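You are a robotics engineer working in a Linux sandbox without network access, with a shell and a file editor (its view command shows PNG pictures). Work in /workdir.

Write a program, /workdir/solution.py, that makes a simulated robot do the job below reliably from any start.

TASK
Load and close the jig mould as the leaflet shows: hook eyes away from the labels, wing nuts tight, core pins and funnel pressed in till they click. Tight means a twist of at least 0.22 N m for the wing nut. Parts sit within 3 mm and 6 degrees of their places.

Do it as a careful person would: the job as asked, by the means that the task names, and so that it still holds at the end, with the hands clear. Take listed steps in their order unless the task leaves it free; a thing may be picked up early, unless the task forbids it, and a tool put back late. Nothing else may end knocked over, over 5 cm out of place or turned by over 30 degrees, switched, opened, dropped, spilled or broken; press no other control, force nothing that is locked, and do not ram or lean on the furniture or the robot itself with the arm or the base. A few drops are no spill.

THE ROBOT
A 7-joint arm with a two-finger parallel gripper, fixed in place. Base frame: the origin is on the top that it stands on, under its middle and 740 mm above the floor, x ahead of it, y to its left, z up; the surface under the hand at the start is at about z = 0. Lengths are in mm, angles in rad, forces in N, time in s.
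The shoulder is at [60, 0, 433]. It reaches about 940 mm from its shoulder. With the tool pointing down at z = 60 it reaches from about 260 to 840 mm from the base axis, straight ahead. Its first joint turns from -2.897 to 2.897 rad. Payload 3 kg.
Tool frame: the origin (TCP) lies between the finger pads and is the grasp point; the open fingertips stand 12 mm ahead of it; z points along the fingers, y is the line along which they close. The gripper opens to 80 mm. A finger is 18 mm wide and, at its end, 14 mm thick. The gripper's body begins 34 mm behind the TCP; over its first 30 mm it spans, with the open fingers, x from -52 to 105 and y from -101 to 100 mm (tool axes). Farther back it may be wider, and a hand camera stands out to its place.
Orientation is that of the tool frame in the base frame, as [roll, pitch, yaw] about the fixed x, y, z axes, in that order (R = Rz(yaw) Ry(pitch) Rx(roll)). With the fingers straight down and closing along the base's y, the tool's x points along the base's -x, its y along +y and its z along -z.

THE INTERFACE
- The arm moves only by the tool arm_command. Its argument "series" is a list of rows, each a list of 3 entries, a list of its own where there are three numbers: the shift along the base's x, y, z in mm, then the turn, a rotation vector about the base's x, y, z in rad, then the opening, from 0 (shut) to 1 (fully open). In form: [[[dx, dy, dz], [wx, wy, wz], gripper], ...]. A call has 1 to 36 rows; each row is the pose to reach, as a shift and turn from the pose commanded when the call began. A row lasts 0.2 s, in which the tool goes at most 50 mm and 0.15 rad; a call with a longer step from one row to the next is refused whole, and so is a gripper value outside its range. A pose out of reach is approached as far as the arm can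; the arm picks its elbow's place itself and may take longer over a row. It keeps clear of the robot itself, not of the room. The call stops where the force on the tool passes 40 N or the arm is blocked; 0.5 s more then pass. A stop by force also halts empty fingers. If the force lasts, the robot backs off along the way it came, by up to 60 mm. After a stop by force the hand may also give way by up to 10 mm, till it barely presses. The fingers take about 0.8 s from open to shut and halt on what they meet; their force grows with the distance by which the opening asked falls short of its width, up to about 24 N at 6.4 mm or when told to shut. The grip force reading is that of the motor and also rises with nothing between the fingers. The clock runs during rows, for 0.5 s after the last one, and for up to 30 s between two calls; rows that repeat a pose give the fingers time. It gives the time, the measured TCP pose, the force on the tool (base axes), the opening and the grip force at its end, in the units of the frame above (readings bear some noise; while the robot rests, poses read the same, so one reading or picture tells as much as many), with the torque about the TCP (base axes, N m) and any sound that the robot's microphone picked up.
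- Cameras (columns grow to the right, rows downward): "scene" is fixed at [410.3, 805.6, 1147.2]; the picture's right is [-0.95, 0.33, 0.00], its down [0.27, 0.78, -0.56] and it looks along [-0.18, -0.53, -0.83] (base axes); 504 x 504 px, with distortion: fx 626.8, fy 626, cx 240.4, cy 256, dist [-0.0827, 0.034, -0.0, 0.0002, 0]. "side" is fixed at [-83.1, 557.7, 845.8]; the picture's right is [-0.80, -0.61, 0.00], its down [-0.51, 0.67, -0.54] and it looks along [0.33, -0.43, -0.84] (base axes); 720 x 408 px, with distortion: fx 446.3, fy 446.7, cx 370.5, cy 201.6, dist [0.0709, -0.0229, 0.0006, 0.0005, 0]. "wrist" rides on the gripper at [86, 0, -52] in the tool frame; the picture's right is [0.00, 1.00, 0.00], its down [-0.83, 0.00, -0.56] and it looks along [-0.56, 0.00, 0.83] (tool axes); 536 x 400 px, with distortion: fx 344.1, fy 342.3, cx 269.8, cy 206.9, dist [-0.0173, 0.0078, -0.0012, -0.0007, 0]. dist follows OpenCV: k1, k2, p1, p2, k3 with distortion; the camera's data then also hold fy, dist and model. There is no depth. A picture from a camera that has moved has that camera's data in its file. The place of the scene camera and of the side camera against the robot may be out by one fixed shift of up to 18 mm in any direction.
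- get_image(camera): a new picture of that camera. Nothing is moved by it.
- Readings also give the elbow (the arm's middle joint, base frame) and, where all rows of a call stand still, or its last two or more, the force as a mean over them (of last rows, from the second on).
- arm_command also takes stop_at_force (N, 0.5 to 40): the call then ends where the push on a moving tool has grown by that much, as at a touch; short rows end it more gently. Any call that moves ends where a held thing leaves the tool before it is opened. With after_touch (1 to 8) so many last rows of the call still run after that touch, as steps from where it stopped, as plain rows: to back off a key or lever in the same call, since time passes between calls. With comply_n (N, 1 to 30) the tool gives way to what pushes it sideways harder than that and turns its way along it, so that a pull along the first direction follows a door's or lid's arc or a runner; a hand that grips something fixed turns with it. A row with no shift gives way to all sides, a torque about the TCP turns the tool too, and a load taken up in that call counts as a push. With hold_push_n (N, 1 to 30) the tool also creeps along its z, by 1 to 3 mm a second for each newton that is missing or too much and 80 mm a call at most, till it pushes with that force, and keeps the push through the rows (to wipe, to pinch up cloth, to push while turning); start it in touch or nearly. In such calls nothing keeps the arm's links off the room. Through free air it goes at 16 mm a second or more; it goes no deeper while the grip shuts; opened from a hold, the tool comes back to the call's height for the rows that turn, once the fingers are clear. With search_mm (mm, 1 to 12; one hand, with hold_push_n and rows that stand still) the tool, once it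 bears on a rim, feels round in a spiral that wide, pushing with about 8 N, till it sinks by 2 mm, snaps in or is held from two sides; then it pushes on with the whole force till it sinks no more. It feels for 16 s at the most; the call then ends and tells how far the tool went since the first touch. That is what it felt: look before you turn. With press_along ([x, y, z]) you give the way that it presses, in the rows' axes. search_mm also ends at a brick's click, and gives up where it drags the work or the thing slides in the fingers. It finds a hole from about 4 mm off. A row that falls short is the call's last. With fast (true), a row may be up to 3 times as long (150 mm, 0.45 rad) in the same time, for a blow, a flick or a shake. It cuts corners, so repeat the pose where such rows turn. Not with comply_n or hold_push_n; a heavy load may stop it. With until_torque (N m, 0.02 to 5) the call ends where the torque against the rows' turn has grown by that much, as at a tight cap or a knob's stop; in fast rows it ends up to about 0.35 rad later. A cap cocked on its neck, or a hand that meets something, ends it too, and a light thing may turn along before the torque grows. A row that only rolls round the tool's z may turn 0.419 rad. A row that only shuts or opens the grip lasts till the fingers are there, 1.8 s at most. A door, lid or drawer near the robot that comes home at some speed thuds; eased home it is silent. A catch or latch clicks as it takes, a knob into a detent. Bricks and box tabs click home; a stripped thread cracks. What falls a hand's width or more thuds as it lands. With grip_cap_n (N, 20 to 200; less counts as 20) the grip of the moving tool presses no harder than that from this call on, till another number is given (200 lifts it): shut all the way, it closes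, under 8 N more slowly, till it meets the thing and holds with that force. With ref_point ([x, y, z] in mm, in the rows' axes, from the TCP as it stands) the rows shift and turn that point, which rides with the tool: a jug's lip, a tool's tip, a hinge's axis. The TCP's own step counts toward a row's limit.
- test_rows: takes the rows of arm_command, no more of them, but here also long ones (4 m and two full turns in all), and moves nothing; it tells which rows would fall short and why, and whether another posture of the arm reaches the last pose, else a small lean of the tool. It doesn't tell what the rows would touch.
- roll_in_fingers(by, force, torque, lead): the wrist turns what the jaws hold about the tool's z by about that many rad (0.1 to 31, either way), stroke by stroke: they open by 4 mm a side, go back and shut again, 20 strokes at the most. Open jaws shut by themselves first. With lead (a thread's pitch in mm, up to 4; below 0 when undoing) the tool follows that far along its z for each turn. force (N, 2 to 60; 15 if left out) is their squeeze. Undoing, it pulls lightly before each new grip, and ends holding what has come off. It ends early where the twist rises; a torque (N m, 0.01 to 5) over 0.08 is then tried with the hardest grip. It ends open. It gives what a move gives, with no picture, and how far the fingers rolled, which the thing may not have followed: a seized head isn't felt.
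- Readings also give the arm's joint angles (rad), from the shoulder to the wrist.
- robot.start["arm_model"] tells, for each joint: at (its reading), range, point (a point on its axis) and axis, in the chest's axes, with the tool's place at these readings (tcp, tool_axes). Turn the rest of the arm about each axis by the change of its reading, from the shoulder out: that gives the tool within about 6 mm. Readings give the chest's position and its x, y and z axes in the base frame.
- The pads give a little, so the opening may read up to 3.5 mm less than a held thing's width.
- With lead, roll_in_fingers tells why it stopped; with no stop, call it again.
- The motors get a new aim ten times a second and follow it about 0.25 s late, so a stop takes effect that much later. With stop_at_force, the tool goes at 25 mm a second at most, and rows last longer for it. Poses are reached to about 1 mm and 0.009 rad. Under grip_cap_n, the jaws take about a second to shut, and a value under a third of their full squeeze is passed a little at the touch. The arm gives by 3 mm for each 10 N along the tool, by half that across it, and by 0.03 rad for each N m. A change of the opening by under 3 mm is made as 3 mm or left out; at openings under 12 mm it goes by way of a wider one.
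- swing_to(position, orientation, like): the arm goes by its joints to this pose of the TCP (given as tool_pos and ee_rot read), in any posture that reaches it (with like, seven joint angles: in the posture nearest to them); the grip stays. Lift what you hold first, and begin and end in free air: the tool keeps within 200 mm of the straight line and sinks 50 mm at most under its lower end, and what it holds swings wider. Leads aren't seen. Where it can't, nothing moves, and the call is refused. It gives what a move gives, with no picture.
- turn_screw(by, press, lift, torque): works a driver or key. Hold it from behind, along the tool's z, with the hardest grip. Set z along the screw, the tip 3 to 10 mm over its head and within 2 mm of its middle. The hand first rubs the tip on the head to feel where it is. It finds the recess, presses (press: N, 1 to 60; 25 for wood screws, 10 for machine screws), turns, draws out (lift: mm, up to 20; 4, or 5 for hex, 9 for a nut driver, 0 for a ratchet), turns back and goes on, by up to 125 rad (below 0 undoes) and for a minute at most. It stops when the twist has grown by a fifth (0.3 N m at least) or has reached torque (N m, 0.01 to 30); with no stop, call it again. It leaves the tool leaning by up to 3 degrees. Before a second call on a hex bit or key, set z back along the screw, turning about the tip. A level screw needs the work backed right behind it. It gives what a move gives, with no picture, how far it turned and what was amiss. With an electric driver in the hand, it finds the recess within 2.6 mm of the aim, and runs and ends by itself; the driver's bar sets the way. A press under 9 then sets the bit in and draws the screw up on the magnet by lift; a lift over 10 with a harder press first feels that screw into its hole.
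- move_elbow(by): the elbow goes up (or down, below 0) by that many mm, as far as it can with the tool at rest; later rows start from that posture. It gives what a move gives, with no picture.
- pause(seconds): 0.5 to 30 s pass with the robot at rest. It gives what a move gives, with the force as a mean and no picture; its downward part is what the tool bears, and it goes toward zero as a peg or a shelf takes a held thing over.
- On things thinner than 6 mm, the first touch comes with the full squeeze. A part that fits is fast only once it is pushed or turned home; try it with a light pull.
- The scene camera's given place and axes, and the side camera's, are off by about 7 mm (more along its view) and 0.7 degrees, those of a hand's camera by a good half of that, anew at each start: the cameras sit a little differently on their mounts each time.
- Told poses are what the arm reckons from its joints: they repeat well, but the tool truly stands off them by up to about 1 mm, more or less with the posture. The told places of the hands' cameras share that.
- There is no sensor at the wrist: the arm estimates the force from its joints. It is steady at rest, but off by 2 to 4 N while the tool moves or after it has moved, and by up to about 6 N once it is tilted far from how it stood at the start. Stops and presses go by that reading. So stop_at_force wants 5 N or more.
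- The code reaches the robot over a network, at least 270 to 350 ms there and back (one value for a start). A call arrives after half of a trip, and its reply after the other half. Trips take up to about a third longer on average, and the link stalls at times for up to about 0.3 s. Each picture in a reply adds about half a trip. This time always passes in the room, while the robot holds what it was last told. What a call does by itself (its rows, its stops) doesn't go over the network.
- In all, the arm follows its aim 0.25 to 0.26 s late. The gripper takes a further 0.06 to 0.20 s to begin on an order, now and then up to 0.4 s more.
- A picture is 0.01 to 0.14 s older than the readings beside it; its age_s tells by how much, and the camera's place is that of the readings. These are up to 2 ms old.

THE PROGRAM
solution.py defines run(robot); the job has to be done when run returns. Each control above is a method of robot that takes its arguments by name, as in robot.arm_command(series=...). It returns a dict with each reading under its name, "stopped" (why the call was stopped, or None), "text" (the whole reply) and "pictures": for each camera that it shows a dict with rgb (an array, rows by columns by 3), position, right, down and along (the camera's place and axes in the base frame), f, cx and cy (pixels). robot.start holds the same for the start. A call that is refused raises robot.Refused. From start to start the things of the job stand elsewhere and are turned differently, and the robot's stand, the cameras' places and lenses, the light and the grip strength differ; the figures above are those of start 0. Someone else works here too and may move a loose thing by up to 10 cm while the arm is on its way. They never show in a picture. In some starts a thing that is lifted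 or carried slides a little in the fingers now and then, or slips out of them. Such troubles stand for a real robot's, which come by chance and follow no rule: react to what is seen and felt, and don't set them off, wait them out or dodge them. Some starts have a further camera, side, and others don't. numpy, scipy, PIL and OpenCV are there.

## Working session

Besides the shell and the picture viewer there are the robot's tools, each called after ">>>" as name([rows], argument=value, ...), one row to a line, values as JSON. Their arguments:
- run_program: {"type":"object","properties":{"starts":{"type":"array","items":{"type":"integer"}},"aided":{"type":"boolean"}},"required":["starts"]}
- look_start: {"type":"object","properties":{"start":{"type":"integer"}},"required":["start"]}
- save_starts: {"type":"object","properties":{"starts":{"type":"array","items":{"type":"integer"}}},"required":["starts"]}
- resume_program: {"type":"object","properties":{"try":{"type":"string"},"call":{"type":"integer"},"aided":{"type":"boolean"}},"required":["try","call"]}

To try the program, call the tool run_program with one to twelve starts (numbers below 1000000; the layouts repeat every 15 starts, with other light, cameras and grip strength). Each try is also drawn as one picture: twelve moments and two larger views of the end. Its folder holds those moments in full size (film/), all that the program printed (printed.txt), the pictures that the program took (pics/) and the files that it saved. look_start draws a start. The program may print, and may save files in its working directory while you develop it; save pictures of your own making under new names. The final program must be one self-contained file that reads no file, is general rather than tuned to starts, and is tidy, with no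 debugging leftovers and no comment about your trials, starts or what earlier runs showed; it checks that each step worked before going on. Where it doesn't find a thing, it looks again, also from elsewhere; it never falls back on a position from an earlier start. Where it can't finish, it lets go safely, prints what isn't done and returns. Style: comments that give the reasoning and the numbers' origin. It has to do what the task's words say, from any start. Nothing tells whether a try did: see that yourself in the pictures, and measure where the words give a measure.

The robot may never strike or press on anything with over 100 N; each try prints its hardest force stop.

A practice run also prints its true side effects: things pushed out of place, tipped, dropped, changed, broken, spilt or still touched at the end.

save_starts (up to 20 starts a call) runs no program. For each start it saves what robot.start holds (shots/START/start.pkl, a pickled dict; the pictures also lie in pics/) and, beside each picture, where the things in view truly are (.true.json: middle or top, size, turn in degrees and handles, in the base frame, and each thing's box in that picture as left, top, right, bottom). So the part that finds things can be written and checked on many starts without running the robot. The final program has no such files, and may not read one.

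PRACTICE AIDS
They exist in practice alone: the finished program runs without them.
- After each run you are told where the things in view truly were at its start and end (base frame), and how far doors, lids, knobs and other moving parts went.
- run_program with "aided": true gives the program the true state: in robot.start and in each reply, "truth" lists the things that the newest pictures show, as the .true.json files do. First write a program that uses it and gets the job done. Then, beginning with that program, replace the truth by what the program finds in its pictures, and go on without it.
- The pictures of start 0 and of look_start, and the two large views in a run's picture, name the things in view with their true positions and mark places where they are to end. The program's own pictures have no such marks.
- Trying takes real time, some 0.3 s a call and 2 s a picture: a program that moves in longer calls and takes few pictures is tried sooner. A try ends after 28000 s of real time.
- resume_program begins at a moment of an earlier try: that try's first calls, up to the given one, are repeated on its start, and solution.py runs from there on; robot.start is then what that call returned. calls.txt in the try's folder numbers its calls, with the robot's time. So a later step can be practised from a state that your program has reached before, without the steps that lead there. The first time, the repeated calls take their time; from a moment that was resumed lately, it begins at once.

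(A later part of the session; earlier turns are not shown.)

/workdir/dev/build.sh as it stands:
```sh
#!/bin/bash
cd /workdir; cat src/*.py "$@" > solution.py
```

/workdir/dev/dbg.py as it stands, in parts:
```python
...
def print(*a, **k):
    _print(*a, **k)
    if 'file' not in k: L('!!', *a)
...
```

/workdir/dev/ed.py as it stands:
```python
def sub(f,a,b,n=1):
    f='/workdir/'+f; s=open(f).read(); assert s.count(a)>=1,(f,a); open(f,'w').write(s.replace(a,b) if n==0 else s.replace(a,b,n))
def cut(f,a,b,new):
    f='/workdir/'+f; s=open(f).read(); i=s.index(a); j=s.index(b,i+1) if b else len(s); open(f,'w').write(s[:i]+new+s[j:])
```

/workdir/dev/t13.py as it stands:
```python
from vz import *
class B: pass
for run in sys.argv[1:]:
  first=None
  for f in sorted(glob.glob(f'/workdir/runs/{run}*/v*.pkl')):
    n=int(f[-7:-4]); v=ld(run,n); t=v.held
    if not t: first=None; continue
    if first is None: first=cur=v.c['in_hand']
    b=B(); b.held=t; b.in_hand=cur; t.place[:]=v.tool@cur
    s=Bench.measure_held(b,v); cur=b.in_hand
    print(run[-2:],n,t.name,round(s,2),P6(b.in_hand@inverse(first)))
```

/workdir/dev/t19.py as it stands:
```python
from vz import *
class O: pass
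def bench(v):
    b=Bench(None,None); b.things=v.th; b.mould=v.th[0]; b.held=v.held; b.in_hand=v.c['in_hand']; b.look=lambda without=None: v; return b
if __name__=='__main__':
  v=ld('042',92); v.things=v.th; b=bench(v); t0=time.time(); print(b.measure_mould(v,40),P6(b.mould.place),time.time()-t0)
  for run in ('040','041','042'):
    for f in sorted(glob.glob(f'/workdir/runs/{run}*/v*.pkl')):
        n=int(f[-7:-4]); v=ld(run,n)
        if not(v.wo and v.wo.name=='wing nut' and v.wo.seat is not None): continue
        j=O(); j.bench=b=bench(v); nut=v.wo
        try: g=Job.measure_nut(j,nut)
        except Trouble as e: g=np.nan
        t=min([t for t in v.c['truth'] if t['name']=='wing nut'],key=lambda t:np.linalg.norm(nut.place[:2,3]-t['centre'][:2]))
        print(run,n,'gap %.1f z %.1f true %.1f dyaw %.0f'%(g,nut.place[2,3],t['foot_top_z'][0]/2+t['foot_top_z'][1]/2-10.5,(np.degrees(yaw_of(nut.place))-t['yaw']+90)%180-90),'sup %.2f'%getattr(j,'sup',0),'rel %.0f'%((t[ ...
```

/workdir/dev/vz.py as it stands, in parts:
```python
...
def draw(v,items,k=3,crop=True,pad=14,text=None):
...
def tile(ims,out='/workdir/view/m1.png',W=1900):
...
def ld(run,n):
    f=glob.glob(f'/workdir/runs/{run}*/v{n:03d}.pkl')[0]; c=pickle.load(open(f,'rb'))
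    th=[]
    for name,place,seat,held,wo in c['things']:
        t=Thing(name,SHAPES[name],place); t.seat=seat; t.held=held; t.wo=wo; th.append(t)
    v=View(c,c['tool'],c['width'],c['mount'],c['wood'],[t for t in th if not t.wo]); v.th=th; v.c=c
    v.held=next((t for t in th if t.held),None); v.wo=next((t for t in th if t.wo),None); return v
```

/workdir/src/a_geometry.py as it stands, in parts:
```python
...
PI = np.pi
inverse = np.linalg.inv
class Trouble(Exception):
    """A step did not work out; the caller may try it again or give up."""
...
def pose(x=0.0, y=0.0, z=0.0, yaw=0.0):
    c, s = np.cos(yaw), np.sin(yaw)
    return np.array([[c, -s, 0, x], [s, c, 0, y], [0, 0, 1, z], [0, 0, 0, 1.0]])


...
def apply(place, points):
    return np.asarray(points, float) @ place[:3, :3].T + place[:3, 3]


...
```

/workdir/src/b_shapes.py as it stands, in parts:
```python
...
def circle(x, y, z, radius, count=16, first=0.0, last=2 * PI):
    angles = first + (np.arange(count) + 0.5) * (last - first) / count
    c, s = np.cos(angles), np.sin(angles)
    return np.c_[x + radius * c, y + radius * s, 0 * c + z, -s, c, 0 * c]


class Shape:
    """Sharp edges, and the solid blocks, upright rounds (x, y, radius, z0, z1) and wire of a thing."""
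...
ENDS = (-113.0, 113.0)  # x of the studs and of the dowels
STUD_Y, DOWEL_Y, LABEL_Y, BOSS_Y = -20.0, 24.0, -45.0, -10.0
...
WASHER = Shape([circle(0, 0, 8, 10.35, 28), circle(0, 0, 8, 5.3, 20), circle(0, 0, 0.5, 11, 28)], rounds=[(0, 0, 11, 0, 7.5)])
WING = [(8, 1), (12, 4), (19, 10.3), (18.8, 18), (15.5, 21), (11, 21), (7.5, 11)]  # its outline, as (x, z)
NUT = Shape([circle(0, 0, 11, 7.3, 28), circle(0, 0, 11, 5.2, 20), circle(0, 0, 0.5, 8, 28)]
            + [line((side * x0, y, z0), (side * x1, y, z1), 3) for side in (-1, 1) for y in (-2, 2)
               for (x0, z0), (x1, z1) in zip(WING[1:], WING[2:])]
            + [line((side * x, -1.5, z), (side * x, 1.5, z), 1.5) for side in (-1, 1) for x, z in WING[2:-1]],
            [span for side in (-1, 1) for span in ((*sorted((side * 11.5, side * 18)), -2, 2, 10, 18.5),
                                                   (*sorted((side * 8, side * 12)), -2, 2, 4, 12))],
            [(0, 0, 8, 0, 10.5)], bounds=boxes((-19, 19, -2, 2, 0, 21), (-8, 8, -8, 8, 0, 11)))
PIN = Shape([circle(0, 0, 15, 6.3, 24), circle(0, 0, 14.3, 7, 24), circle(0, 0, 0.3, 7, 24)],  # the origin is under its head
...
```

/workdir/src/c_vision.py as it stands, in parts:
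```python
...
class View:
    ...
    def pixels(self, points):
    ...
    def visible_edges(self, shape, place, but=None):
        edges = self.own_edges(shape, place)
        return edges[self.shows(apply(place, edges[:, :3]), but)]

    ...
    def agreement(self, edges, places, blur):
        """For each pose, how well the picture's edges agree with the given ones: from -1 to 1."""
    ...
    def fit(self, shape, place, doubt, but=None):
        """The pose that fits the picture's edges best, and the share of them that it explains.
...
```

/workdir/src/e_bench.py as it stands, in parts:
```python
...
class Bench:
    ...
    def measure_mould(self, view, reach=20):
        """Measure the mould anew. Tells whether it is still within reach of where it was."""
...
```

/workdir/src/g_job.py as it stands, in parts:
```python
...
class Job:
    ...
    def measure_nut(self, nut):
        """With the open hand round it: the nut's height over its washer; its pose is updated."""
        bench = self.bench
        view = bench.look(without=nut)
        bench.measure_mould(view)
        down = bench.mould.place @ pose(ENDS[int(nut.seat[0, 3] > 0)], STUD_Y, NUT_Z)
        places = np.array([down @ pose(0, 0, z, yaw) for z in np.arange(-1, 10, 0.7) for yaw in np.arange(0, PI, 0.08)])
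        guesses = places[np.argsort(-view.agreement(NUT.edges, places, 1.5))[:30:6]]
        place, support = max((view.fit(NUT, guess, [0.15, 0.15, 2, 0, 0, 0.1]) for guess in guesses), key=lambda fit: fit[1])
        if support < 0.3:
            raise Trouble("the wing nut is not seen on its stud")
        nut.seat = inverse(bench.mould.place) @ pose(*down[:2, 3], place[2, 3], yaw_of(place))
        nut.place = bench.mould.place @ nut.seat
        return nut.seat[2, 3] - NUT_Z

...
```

```bash
cd /workdir/dev; python - <<'E'
from ed import *
cut('src/g_job.py','        places = np.array([down @ pose(0, 0, z, yaw)','        nut.seat = inverse(bench.mould.place) @ pose(*down','''        guesses = []
        for yaw in np.arange(0, PI, 0.1):
            places = np.array([down @ pose(0, 0, z, yaw) for z in np.arange(-1.5, 10, 0.7)])
            scores = view.agreement(view.visible_edges(NUT, places[6]), places, 1.5)
            guesses.append((scores.max(), places[scores.argmax()]))
        guesses = sorted(guesses, key=lambda guess: -guess[0])[:6]
        place, support = max((view.fit(NUT, guess, [0.4, 0.4, 2, 0, 0, 0.1]) for _, guess in guesses), key=lambda fit: fit[1])
        self.sup = support
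        if support < 0.3:
            raise Trouble("the wing nut is not seen on its stud")
''')
E
./build.sh; sed -i "s/print(run,n,'gap.*/R.append((g,nut.place[2,3]-(t['foot_top_z'][0]\/2+t['foot_top_z'][1]\/2-10.5),(np.degrees(yaw_of(nut.place))-t['yaw']+90)%180-90,getattr(j,'sup',0),int(run),n))/; s/^  for run in/  R=[]\n  for run in/" t19.py; cat >> t19.py <<'E'
  R=np.array(R); print(len(R),'z',R[:,1].mean(),R[:,1].std(),'yaw',R[:,2].std(),'sup',np.percentile(R[:,3],[0,10,50])); print(R[(abs(R[:,1])>1.1)|(abs(R[:,2])>6)|(R[:,3]<.45)])
E
python t19.py
```

```text
True [276.31  68.14   0.9    0.     0.   -92.61] 0.5594792366027832
68 z -0.015148790288804377 0.6556630746824958 yaw 10.916349639677506 sup [0.38 0.46 0.59]
[[  2.8   -0.23  -6.18   0.42  40.   113.  ]
 [  8.26   1.09 -13.51   0.55  40.   127.  ]
 [  6.93  -0.24 -10.86   0.46  40.   128.  ]
 [  7.62   0.74 -14.11   0.55  40.   135.  ]
 [  3.43  -1.16  67.68   0.39  40.   140.  ]
 [  2.77   0.17 -14.42   0.39  40.   141.  ]
 [ -1.71  -1.37   0.05   0.54  41.   134.  ]
 [ -1.95  -1.61   0.04   0.54  41.   141.  ]
 [  7.3    1.17   0.75   0.63  42.   117.  ]
 [  0.89  -1.65   2.47   0.38  42.   126.  ]
 [ -1.4   -1.65   6.12   0.49  42.   129.  ]
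 [ -1.42  -1.71  -8.5    0.44  42.   130.  ]
 [  4.14   0.54  51.52   0.68  42.   134.  ]
 [  0.12  -0.48  -0.88   0.43  42.   138.  ]]
```

```bash
cd /workdir/dev; cat > t20.py <<'E'
from t19 import *
ims=[]
for a in sys.argv[1:]:
    run,n=a.split(':'); v=ld(run,int(n)); j=O(); j.bench=b=bench(v); nut=v.wo; Job.measure_nut(j,nut)
    t=min([t for t in v.c['truth'] if t['name']=='wing nut'],key=lambda t:np.linalg.norm(nut.place[:2,3]-t['centre'][:2]))
    ims.append(draw(v,[(NUT,nut.place)],k=4,pad=25,text=a)); ims.append(draw(v,[(NUT,pose(*nut.place[:2,3],sum(t['foot_top_z'])/2-10.5,np.radians(t['yaw'])))],k=4,pad=25,text='true'))
tile(ims)
E
python t20.py 040:127 040:140 042:134 042:129 040:141 042:130
```

```text
(no output)
```

View /workdir/view/m1.png

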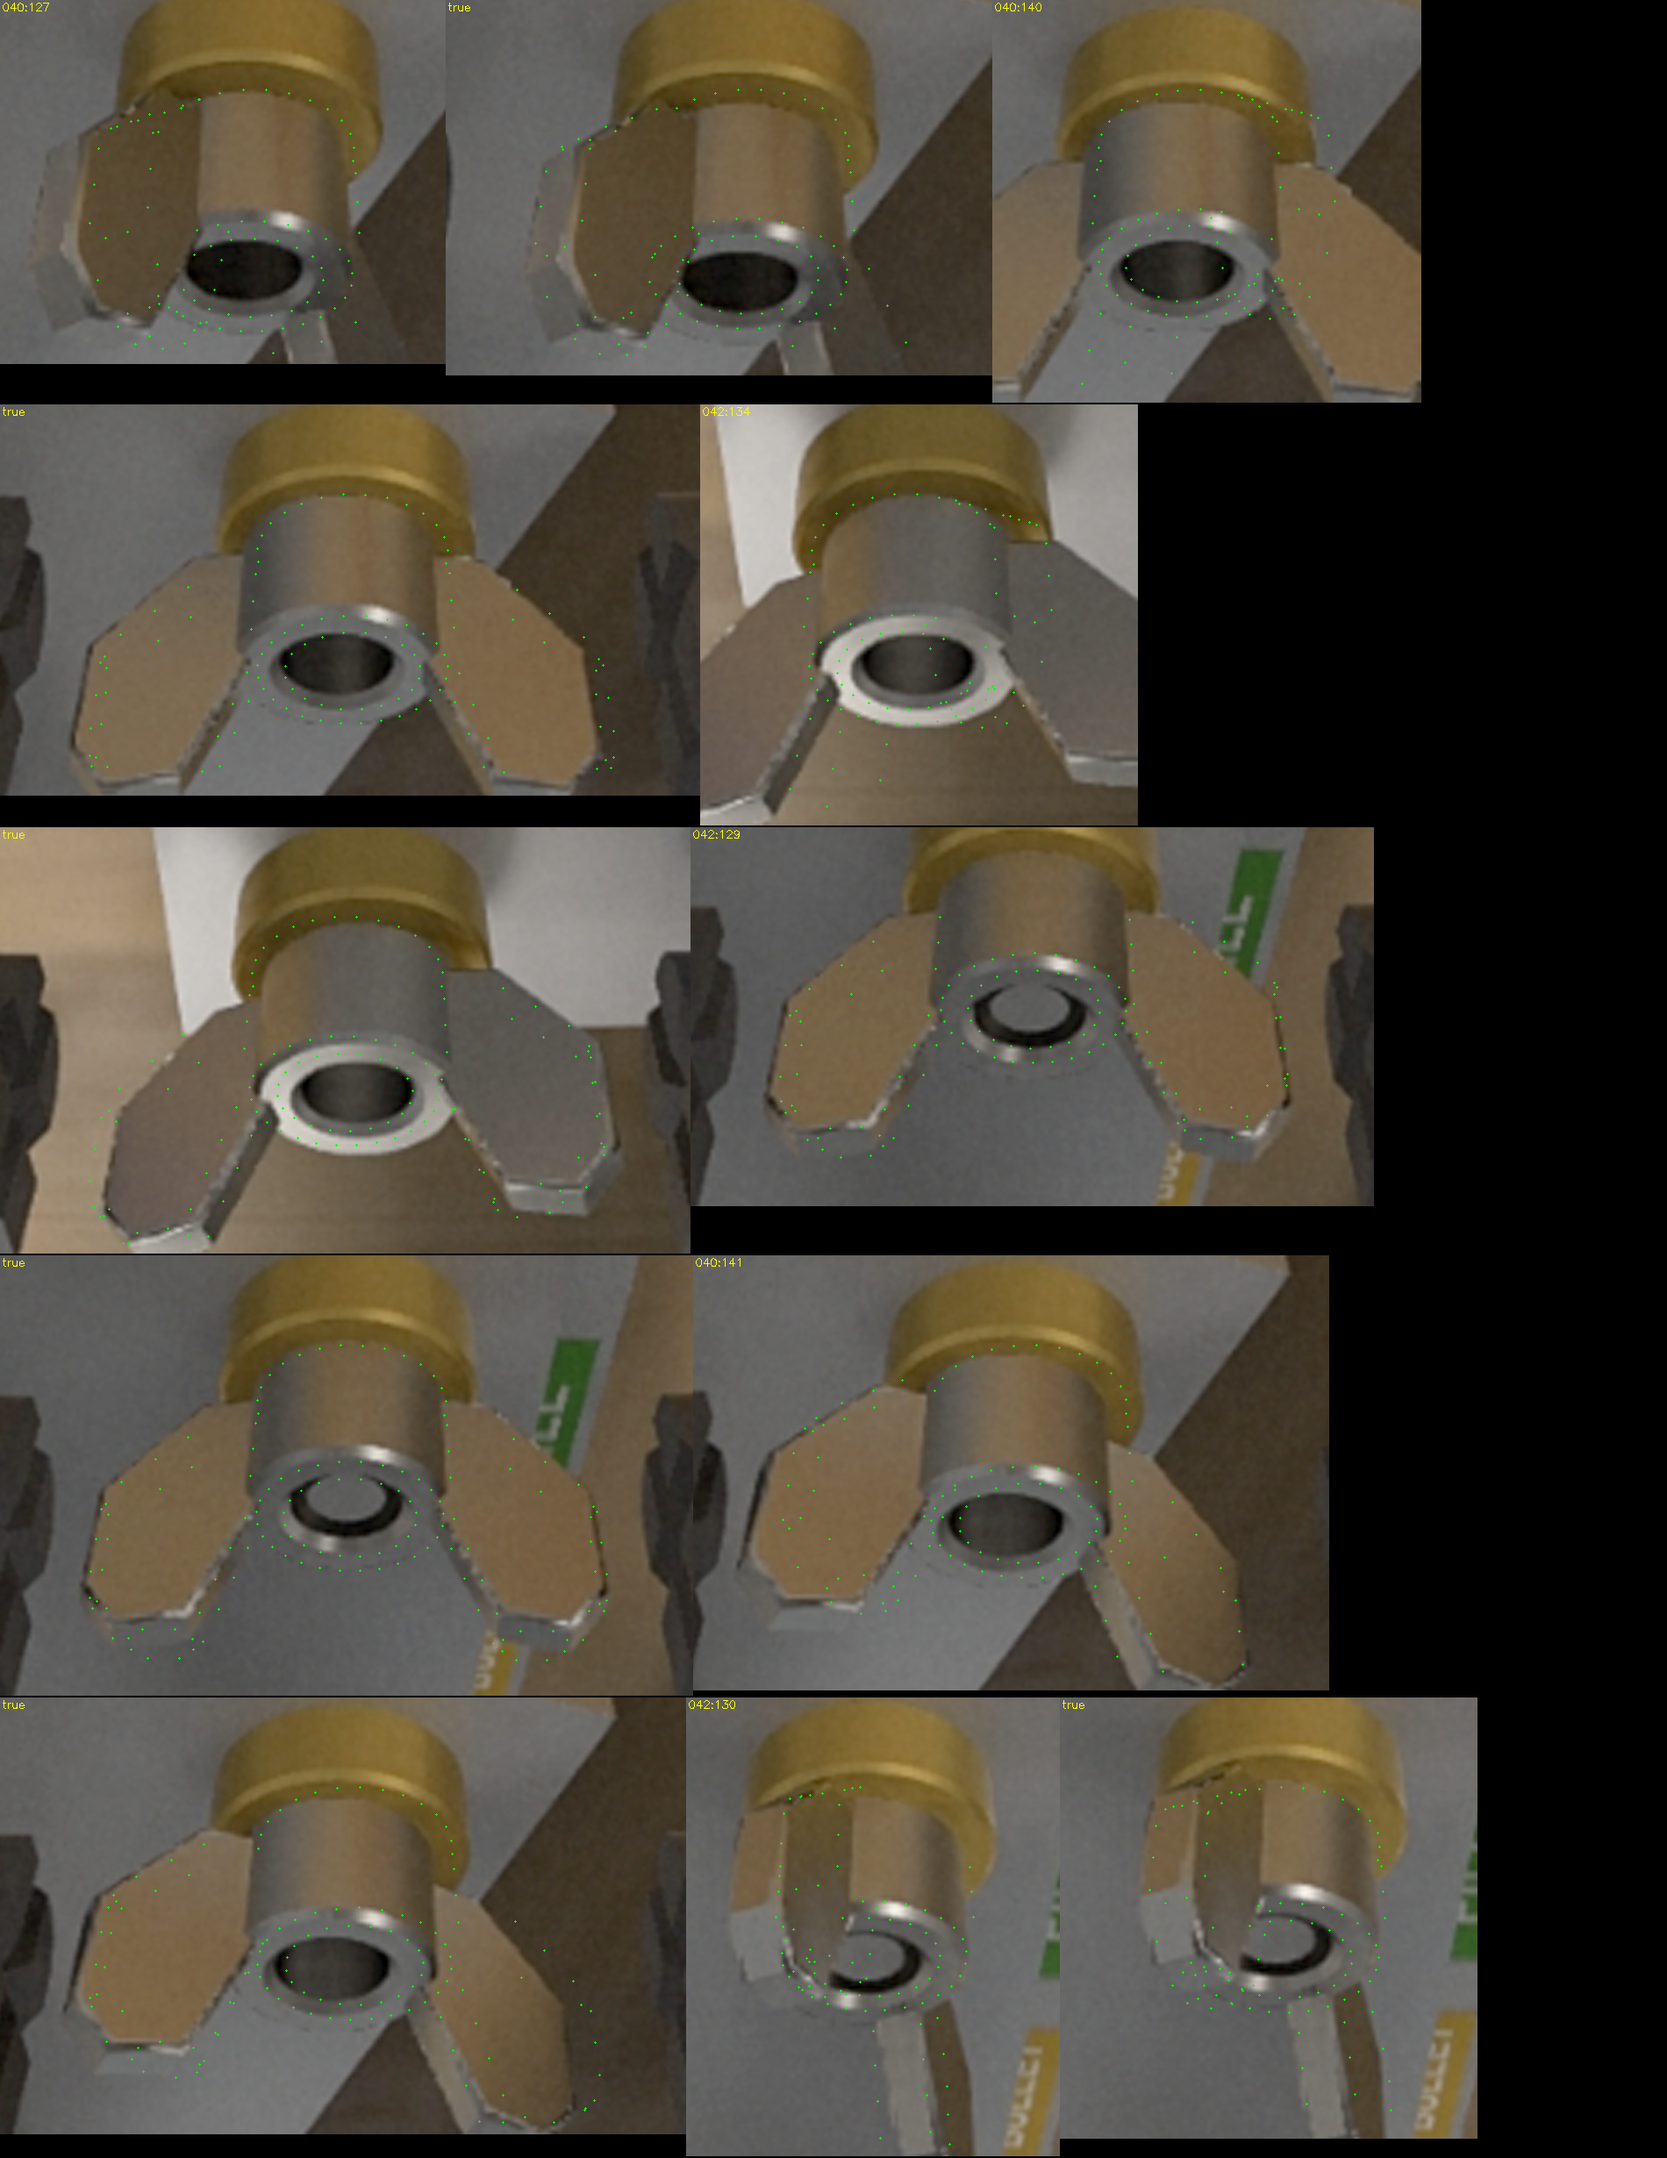

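```bash
cd /workdir/dev; cat > t21.py <<'E'
from t19 import *
from scipy.optimize import least_squares
V=[]
for a in '040:140 042:134 042:129 040:141 040:127 042:131 040:112 040:114 040:115 040:139'.split():
    run,n=a.split(':'); v=ld(run,int(n)); b=bench(v); b.measure_mould(v); nut=v.wo
    t=min([t for t in v.c['truth'] if t['name']=='wing nut'],key=lambda t:np.linalg.norm(nut.place[:2,3]-t['centre'][:2]))
    P=pose(*(b.mould.place@pose(ENDS[int(nut.seat[0,3]>0)],STUD_Y))[:2,3],sum(t['foot_top_z'])/2-10.5,np.radians(t['yaw']))
    hub=Shape([circle(0,0,11,7.3,28),circle(0,0,11,5.2,20),circle(0,0,.5,8,28)],rounds=[(0,0,8,0,10.5)])
    P,s=v.fit(hub,P,[1,1,1,0,0,0]); V.append((v,P))
# back-project picture onto the wing's near face
ims=[]
for v,P in V:
    eye=apply(inverse(P),v.camera[:3,3]); y=np.sign(eye[1])*1.7
    if abs(eye[1])<50: continue
    xs=np.arange(-22,22,.08); zs=np.arange(24,-3,-.08); X,Z=np.meshgrid(xs,zs)
    px=v.pixels(apply(P,np.c_[X.ravel(),0*X.ravel()+y,Z.ravel()])).reshape(*X.shape,2).astype(np.float32)
    im=cv2.remap(v.picture['rgb'][:,:,::-1].copy(),px[...,0],px[...,1],cv2.INTER_CUBIC); im=(255*(im/255.)**.7).astype(np.uint8)
    for x in range(-20,21,2):
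        for z in range(0,23,2): cv2.circle(im,(int((x+22)/.08),int((24-z)/.08)),1 if x%10 or z%10 else 3,(0,255,0),-1)
    ims.append(im)
tile(ims)
E
python t21.py
```

```text
(no output)
```

View /workdir/view/m1.png

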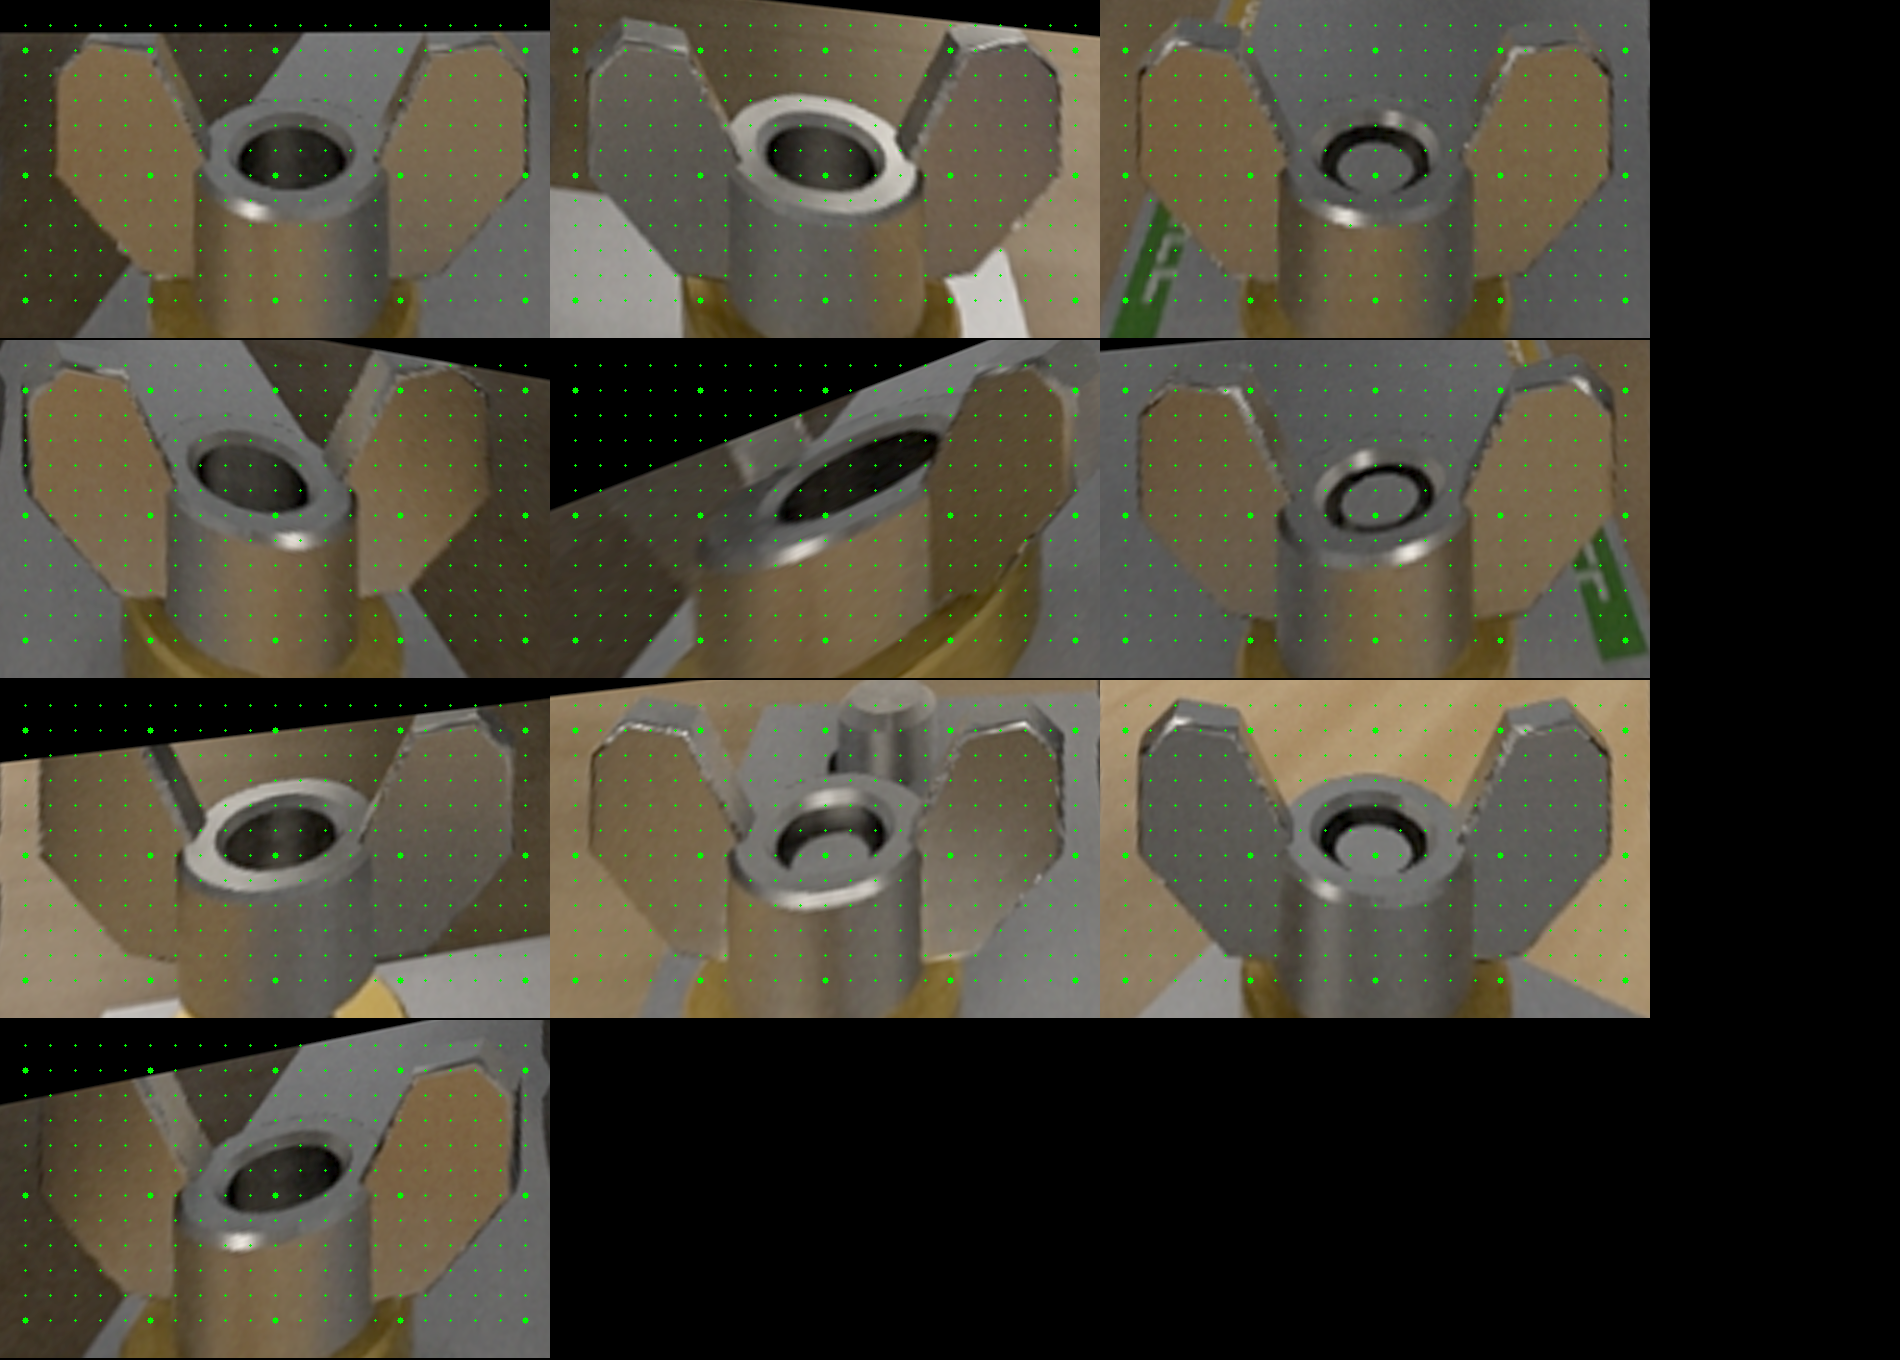

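```bash
cd /workdir/dev; python - <<'E'
from ed import *
sub('src/b_shapes.py','WING = [(8, 1), (12, 4), (19, 10.3), (18.8, 18), (15.5, 21), (11, 21), (7.5, 11)]','WING = [(8, 1.7), (11.7, 2), (18.9, 10), (18.9, 18), (16, 21), (10.8, 20.5), (7, 11)]')
sub('src/b_shapes.py','for (x0, z0), (x1, z1) in zip(WING[1:], WING[2:])]','for (x0, z0), (x1, z1) in zip(WING, WING[1:])]')
sub('src/b_shapes.py','for x, z in WING[2:-1]]','for x, z in WING[1:-1]]')
cut('src/b_shapes.py','            [span for side in (-1, 1) for span in','            [(0, 0, 8, 0, 10.5)]','''            [(*sorted((side * x0, side * x1)), -2, 2, z0, z1) for side in (-1, 1) for x0, x1, z0, z1 in
             ((7, 12, 2, 12), (10, 19, 10, 18), (11, 16, 6.5, 20.6))],
''')
sub('src/g_job.py','''        place, support = max((view.fit(NUT, guess, [0.4, 0.4, 2, 0, 0, 0.1]) for _, guess in guesses), key=lambda fit: fit[1])
''','''        fits = [view.fit(NUT, guess, [0.3, 0.3, 2, 0, 0, 0.1]) for _, guess in guesses]
        place, support = max(fits, key=lambda fit: (fit[1] - 0.2) * len(view.visible_edges(NUT, fit[0])))
''')
sub('src/g_job.py','''            scores = view.agreement(view.visible_edges(NUT, places[6]), places, 1.5)
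''','''            edges = view.visible_edges(NUT, places[6])
            scores = view.agreement(edges, places, 1.5) * len(edges)
''')
E
./build.sh; python t19.py; python t13.py 040 042 | grep nut
```

```text
True [276.31  68.14   0.9    0.     0.   -92.61] 0.6980190277099609
68 z 0.08949527412070518 0.5703164669594641 yaw 3.44922632471974 sup [0.39 0.48 0.68]
[[  2.79  -0.24  -7.85   0.47  40.   113.  ]
 [  3.52  -1.07  -9.01   0.39  40.   140.  ]
 [  2.72   0.12 -16.53   0.43  40.   141.  ]
 [ -1.96  -1.29  -1.49   0.54  41.   131.  ]
 [ -1.88  -1.51  -0.04   0.53  41.   140.  ]
 [  7.39   1.26   0.33   0.75  42.   117.  ]
 [ -1.52  -1.81  -8.68   0.5   42.   130.  ]
 [  1.28  -0.32   2.54   0.41  42.   137.  ]
 [  0.12  -0.48 -17.68   0.42  42.   138.  ]
 [ -0.07   0.33  -1.36   0.43  42.   139.  ]
 [ -1.49  -0.51  -3.35   0.41  42.   143.  ]]
40 107 wing nut 0.74 [ 2.36 -0.08 -0.32 -0.13 -0.04  0.21]
40 108 wing nut 0.73 [ 2.27 -0.05 -0.28 -0.11  0.13 -0.03]
40 109 wing nut 0.72 [ 2.23 -0.03 -0.26 -0.2   0.15 -0.08]
40 110 wing nut 0.65 [ 2.16 -0.04 -0.22 -0.26  0.14  0.  ]
40 118 wing nut 0.79 [ 0.2  -0.03 -0.2  -0.05 -0.06 -0.32]
40 119 wing nut 0.75 [ 0.39 -0.02 -0.3   0.08 -0.05 -0.55]
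40 120 wing nut 0.72 [ 0.5   0.03 -0.38  0.01  0.02 -0.5 ]
40 121 wing nut 0.76 [ 0.59  0.01 -0.45  0.19  0.01 -0.64]
42 115 wing nut 0.71 [ 0.59 -0.06  0.25 -0.07 -0.11  0.16]
42 116 wing nut 0.74 [ 0.73 -0.07  0.19 -0.42 -0.32  0.81]
42 120 wing nut 0.79 [ 0.08  0.02 -0.06 -0.11 -0.07 -0.27]
42 121 wing nut 0.78 [ 0.17 -0.   -0.12 -0.01 -0.09 -0.48]
```

```bash
cd /workdir; wc -l src/*.py; cat dev/build.sh; cat dev/dbg.py; cat dev/res.sh; cat dev/lg.sh; cat dev/ed.py
```

```text
  163 src/a_geometry.py
  181 src/b_shapes.py
  273 src/c_vision.py
  222 src/d_arm.py
  308 src/e_bench.py
  298 src/f_hands.py
  434 src/g_job.py
 1879 total
#!/bin/bash
cd /workdir; cat src/*.py "$@" > solution.py


# ---- development only
import pickle as _pk, time as _tm, functools as _ft, traceback as _tb
np.set_printoptions(precision=2, suppress=True, linewidth=200)
_LOG = open('log.txt', 'w'); _S = dict(n=0, calls=0, truth=[], job=None, t0=_tm.process_time(), w0=_tm.time())
def L(*a): print(f"[{_S['calls']}]", *a, file=_LOG, flush=True)
def P6(T): return np.r_[T[:3, 3], np.degrees(Rotation.from_matrix(T[:3, :3]).as_euler('xyz'))].round(1)
_TN = {'mould base': 'mould base', 'cover': 'mould cover', 'hook': 'heavy jig hook', 'dowel': 'dowel pin', 'washer': 'thick washer', 'wing nut': 'wing nut'}
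_H = {'mould base': 31.5, 'cover': 15.8, 'hook': 1.1, 'dowel': 20, 'washer': 4, 'wing nut': 10.5}
def vs(thing):
    c = apply(thing.place, [0, 0, _H.get(thing.name, 9)])
    T = [t for t in _S['truth'] if t['name'] == _TN.get(thing.name, 'cavity insert' if 'insert' in thing.name else '')]
    if not T: return ''
    t = min(T, key=lambda t: np.linalg.norm(c - t['centre']))
    return f"err {(c - t['centre']).round(1)} {np.degrees(wrapped(yaw_of(thing.place) - np.radians(t['yaw']))) if thing.name in KINDS and KINDS[thing.name].period else 0:.1f}"
class _Robot:
    def __init__(s, r): s.r = r; s.start = r.start; s.Refused = r.Refused
    def __getattr__(s, name):
        f = getattr(s.r, name)
        def call(**k):
            _S['calls'] += 1; r = f(**k)
            if r.get('truth'): _S['truth'] = r['truth']
            if name == 'arm_command':
                o = {a: b for a, b in k.items() if a not in ('series', 'press_along')}
                x = [w for w in ('heard', 'left the tool', 'out of reach') if w in r['text']]
                if o.keys() - {'until_torque'} or x or r['stopped']:
                    L('   cmd', o, 'z', round(r['tool_pos'][2] + _S['job'].arm.error[2], 1), 'F', r['force'], 'T', r['torque'][2], 'w', r['width'], (r['stopped'] or '')[:60], *[r['text'][r['text'].index(w):][:30].split('\n')[0] for w in x])
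            if name == 'swing_to': L('   swing', r['joint angles'])
            if name == 'test_rows' and 'short' in r['text'] and TESTS: L('   test', len(k['series']), r['text'][:330].replace('\n', ' '))
            return r
        return call
def _wrap(cls, name, after=None, before=None):
    f = getattr(cls, name)
    @_ft.wraps(f)
    def g(self, *a, **k):
        if before: before(self, *a, **k)
        r = f(self, *a, **k)
        if after: after(self, r, *a, **k)
        return r
    setattr(cls, name, g)
def _look(b, v, without=None):
    _S['n'] += 1
    c = dict(v.picture, tool=v.tool, width=v.opening, mount=b.mount, wood=b.wood, truth=_S['truth'], call=_S['calls'], in_hand=b.in_hand,
             things=[(t.name, t.place, t.seat, t is b.held, t is without) for t in b.things])
    _pk.dump(c, open(f"v{_S['n']:03d}.pkl", 'wb'))
_wrap(Bench, 'look', _look)
def _survey(b, r, wanted):
    L('survey', len(b.views), 'views; mount', P6(inverse(TOLD_MOUNT) @ b.mount), 'strangers', len(b.strangers), 'cpu', round(_tm.process_time() - _S['t0']))
    L('   ', '; '.join(f"{t.name} {t.place[0,3]:.0f},{t.place[1,3]:.0f},{np.degrees(yaw_of(t.place)):.0f}" for t in b.things if t.seat is None))
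_wrap(Bench, 'survey', _survey)
_wrap(Bench, 'measure', lambda b, r, t, *a: L(f" v{_S['n']} measure", t.name, r, vs(t)))
_wrap(Bench, 'fit_mould', lambda b, r, v: L(f" v{_S['n']} mould", round(r, 2), b.mould.place[:3, 3], round(np.degrees(yaw_of(b.mould.place)), 2)))
_wrap(Bench, 'measure_held', lambda b, r, v: L(f" v{_S['n']} held", round(r, 2), P6(b.in_hand @ _S['job'].hands.grip.place), vs(b.held)))
_wrap(Hands, 'pick', lambda h, r, t, g: L(' picked', t.name, P6(g.place), 'w', h.arm.width, 'q', h.arm.joints))
_wrap(Hands, 'let_go', None, lambda h, s, m: L(' let go at', round(h.above(s), 1)))
_wrap(Job, 'push_home', lambda j, r, *a: L(' pushed', round(r[0], 1), r[1]))
_wrap(Job, 'inspect', lambda j, r, t: L(f" v{_S['n']} inspect", None if r is None else P6(r), vs(t)))
_wrap(Job, 'measure_nut', lambda j, r, t: L(f" v{_S['n']} nut gap", round(r, 2), round(np.degrees(yaw_of(t.place))), vs(t)))
_wrap(Job, 'leave_nut', lambda j, r, t: L(f" borne {r:.2f} w {_S['w']}"), lambda j, t: _S.update(w=j.arm.width))
_wrap(Hands, 'put_back', None, lambda h: L(' put back'))
_wrap(Job, 'wrist_range', lambda j, r: L(' range', np.array(r)))
_wrap(Bench, 'follow', lambda b, r, t, *a: L(f" v{_S['n']} follow", t.name, P6(t.place), vs(t)))
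_wrap(Hands, 'slide', lambda h, r, t, s, *a: L(' slid', t.name, np.array(s), r), lambda h, t, s, *a: L(' slide', t.name, P6(t.place), np.array(s)))
_SH = {k: v for k, v in globals().items() if isinstance(v, Shape)}
class _P(_pk.Pickler):
    def persistent_id(s, o):
        if isinstance(o, Shape): return next(k for k, v in _SH.items() if v is o)
        if isinstance(o, _Robot): return 'robot'
        if isinstance(o, View): return 'view'
        if isinstance(o, (Job, Arm, Bench, Hands)): return type(o).__name__
        if isinstance(o, (Thing, Chain, Grip)):
            if id(o) in s.seen: return ('ref', id(o))
            s.seen[id(o)] = o; return ('obj', id(o), type(o).__name__, o.__dict__)
def _save(job, k):
    with open(f'state_{k:02d}.pk', 'wb') as f:
        p = _P(f); p.seen = {}
        p.dump(dict(step=k, call=_S['calls'], n=_S['n'], parts=[{a: b for a, b in o.__dict__.items() if a != 'reading'} for o in (job, job.arm, job.bench, job.hands)]))
def _load(job, robot):
    import io, base64, zlib
    seen = {}
    class U(_pk.Unpickler):
        def persistent_load(s, i):
            if isinstance(i, str): return {**_SH, 'robot': robot, 'view': None, 'Job': job, 'Arm': job.arm, 'Bench': job.bench, 'Hands': job.hands}[i]
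            if i[0] == 'obj':
                seen[i[1]] = o = object.__new__(globals()[i[2]]); o.__dict__.update(i[3])
            return seen[i[1]]
    d = U(io.BytesIO(zlib.decompress(base64.b64decode(STATE)))).load()
    for o, p in zip((job, job.arm, job.bench, job.hands), d['parts']): o.__dict__.update(p)
    job.bench.views = []; _S.update(calls=d['call'], n=d['n']); return d['step']
_steps = Job.steps
def _logged(job):
    first = _load(job, job.arm.robot) if STATE else 0
    def step(k, name, method, *a):
        if k != _S.get('k'): _save(job, k)
        _S['k'] = k; L('==', k, name, 't', job.arm.reading['time_s'], 'cpu', round(_tm.process_time() - _S['t0']), 'wall', round(_tm.time() - _S['w0']), _tm.strftime('%H:%M') if k < 1 else '')
        method(*a)
    S = [(s[0], step, k, *s) for k, s in enumerate(_steps(job))]
    return [s for s in S[first:STOP] if s[2] not in SKIP]
Job.steps = _logged
_chain = Chain.__init__
Chain.__init__ = lambda c, start: None if STATE else _chain(c, start)
_wrap(Job, '__init__', lambda j, r, *a: _S.update(job=j))
_run, _print = run, print
def print(*a, **k):
    _print(*a, **k)
    if 'file' not in k: L('!!', *a)
def run(robot):
    try: _run(_Robot(robot))
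    except Exception: print(_tb.format_exc()[-900:])
STOP, STATE, SKIP, TESTS = None, None, (), True
#!/bin/bash
# usage: res.sh rundir step [extra python line]   -> builds solution.py for resume and prints the call number
cd /workdir; f=$(ls -d runs/$1* | head -1); st=$(find $f -name "state_$(printf %02d $2).pk")
dev/build.sh dev/dbg.py
python - "$st" >> solution.py <<'P'
import sys,zlib,base64
print('STATE =',repr(base64.b64encode(zlib.compress(open(sys.argv[1],'rb').read())).decode()))
P
echo "$3" >> solution.py; echo $f; grep -h "== $2 " $(find $f -name log.txt)
#!/bin/bash
# lg.sh [run prefix] : compact log
cd /workdir; d=$(ls -d runs/$1* | tail -1); echo $d
sed -e 's/stopped in row \([0-9]*\): the force on the tool changed.*/TOUCH\1/; s/stopped in row \([0-9]*\): the force on the tool passed.*/LIMIT\1/; s/stop_at_force/sf/; s/hold_push_n/hp/; s/[{}'"'"']//g; s/  */ /g; s/\[ /[/g; s/ \]/]/g' $d/log.txt | cut -c1-${W:-150}
def sub(f,a,b,n=1):
    f='/workdir/'+f; s=open(f).read(); assert s.count(a)>=1,(f,a); open(f,'w').write(s.replace(a,b) if n==0 else s.replace(a,b,n))
def cut(f,a,b,new):
    f='/workdir/'+f; s=open(f).read(); i=s.index(a); j=s.index(b,i+1) if b else len(s); open(f,'w').write(s[:i]+new+s[j:])
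```

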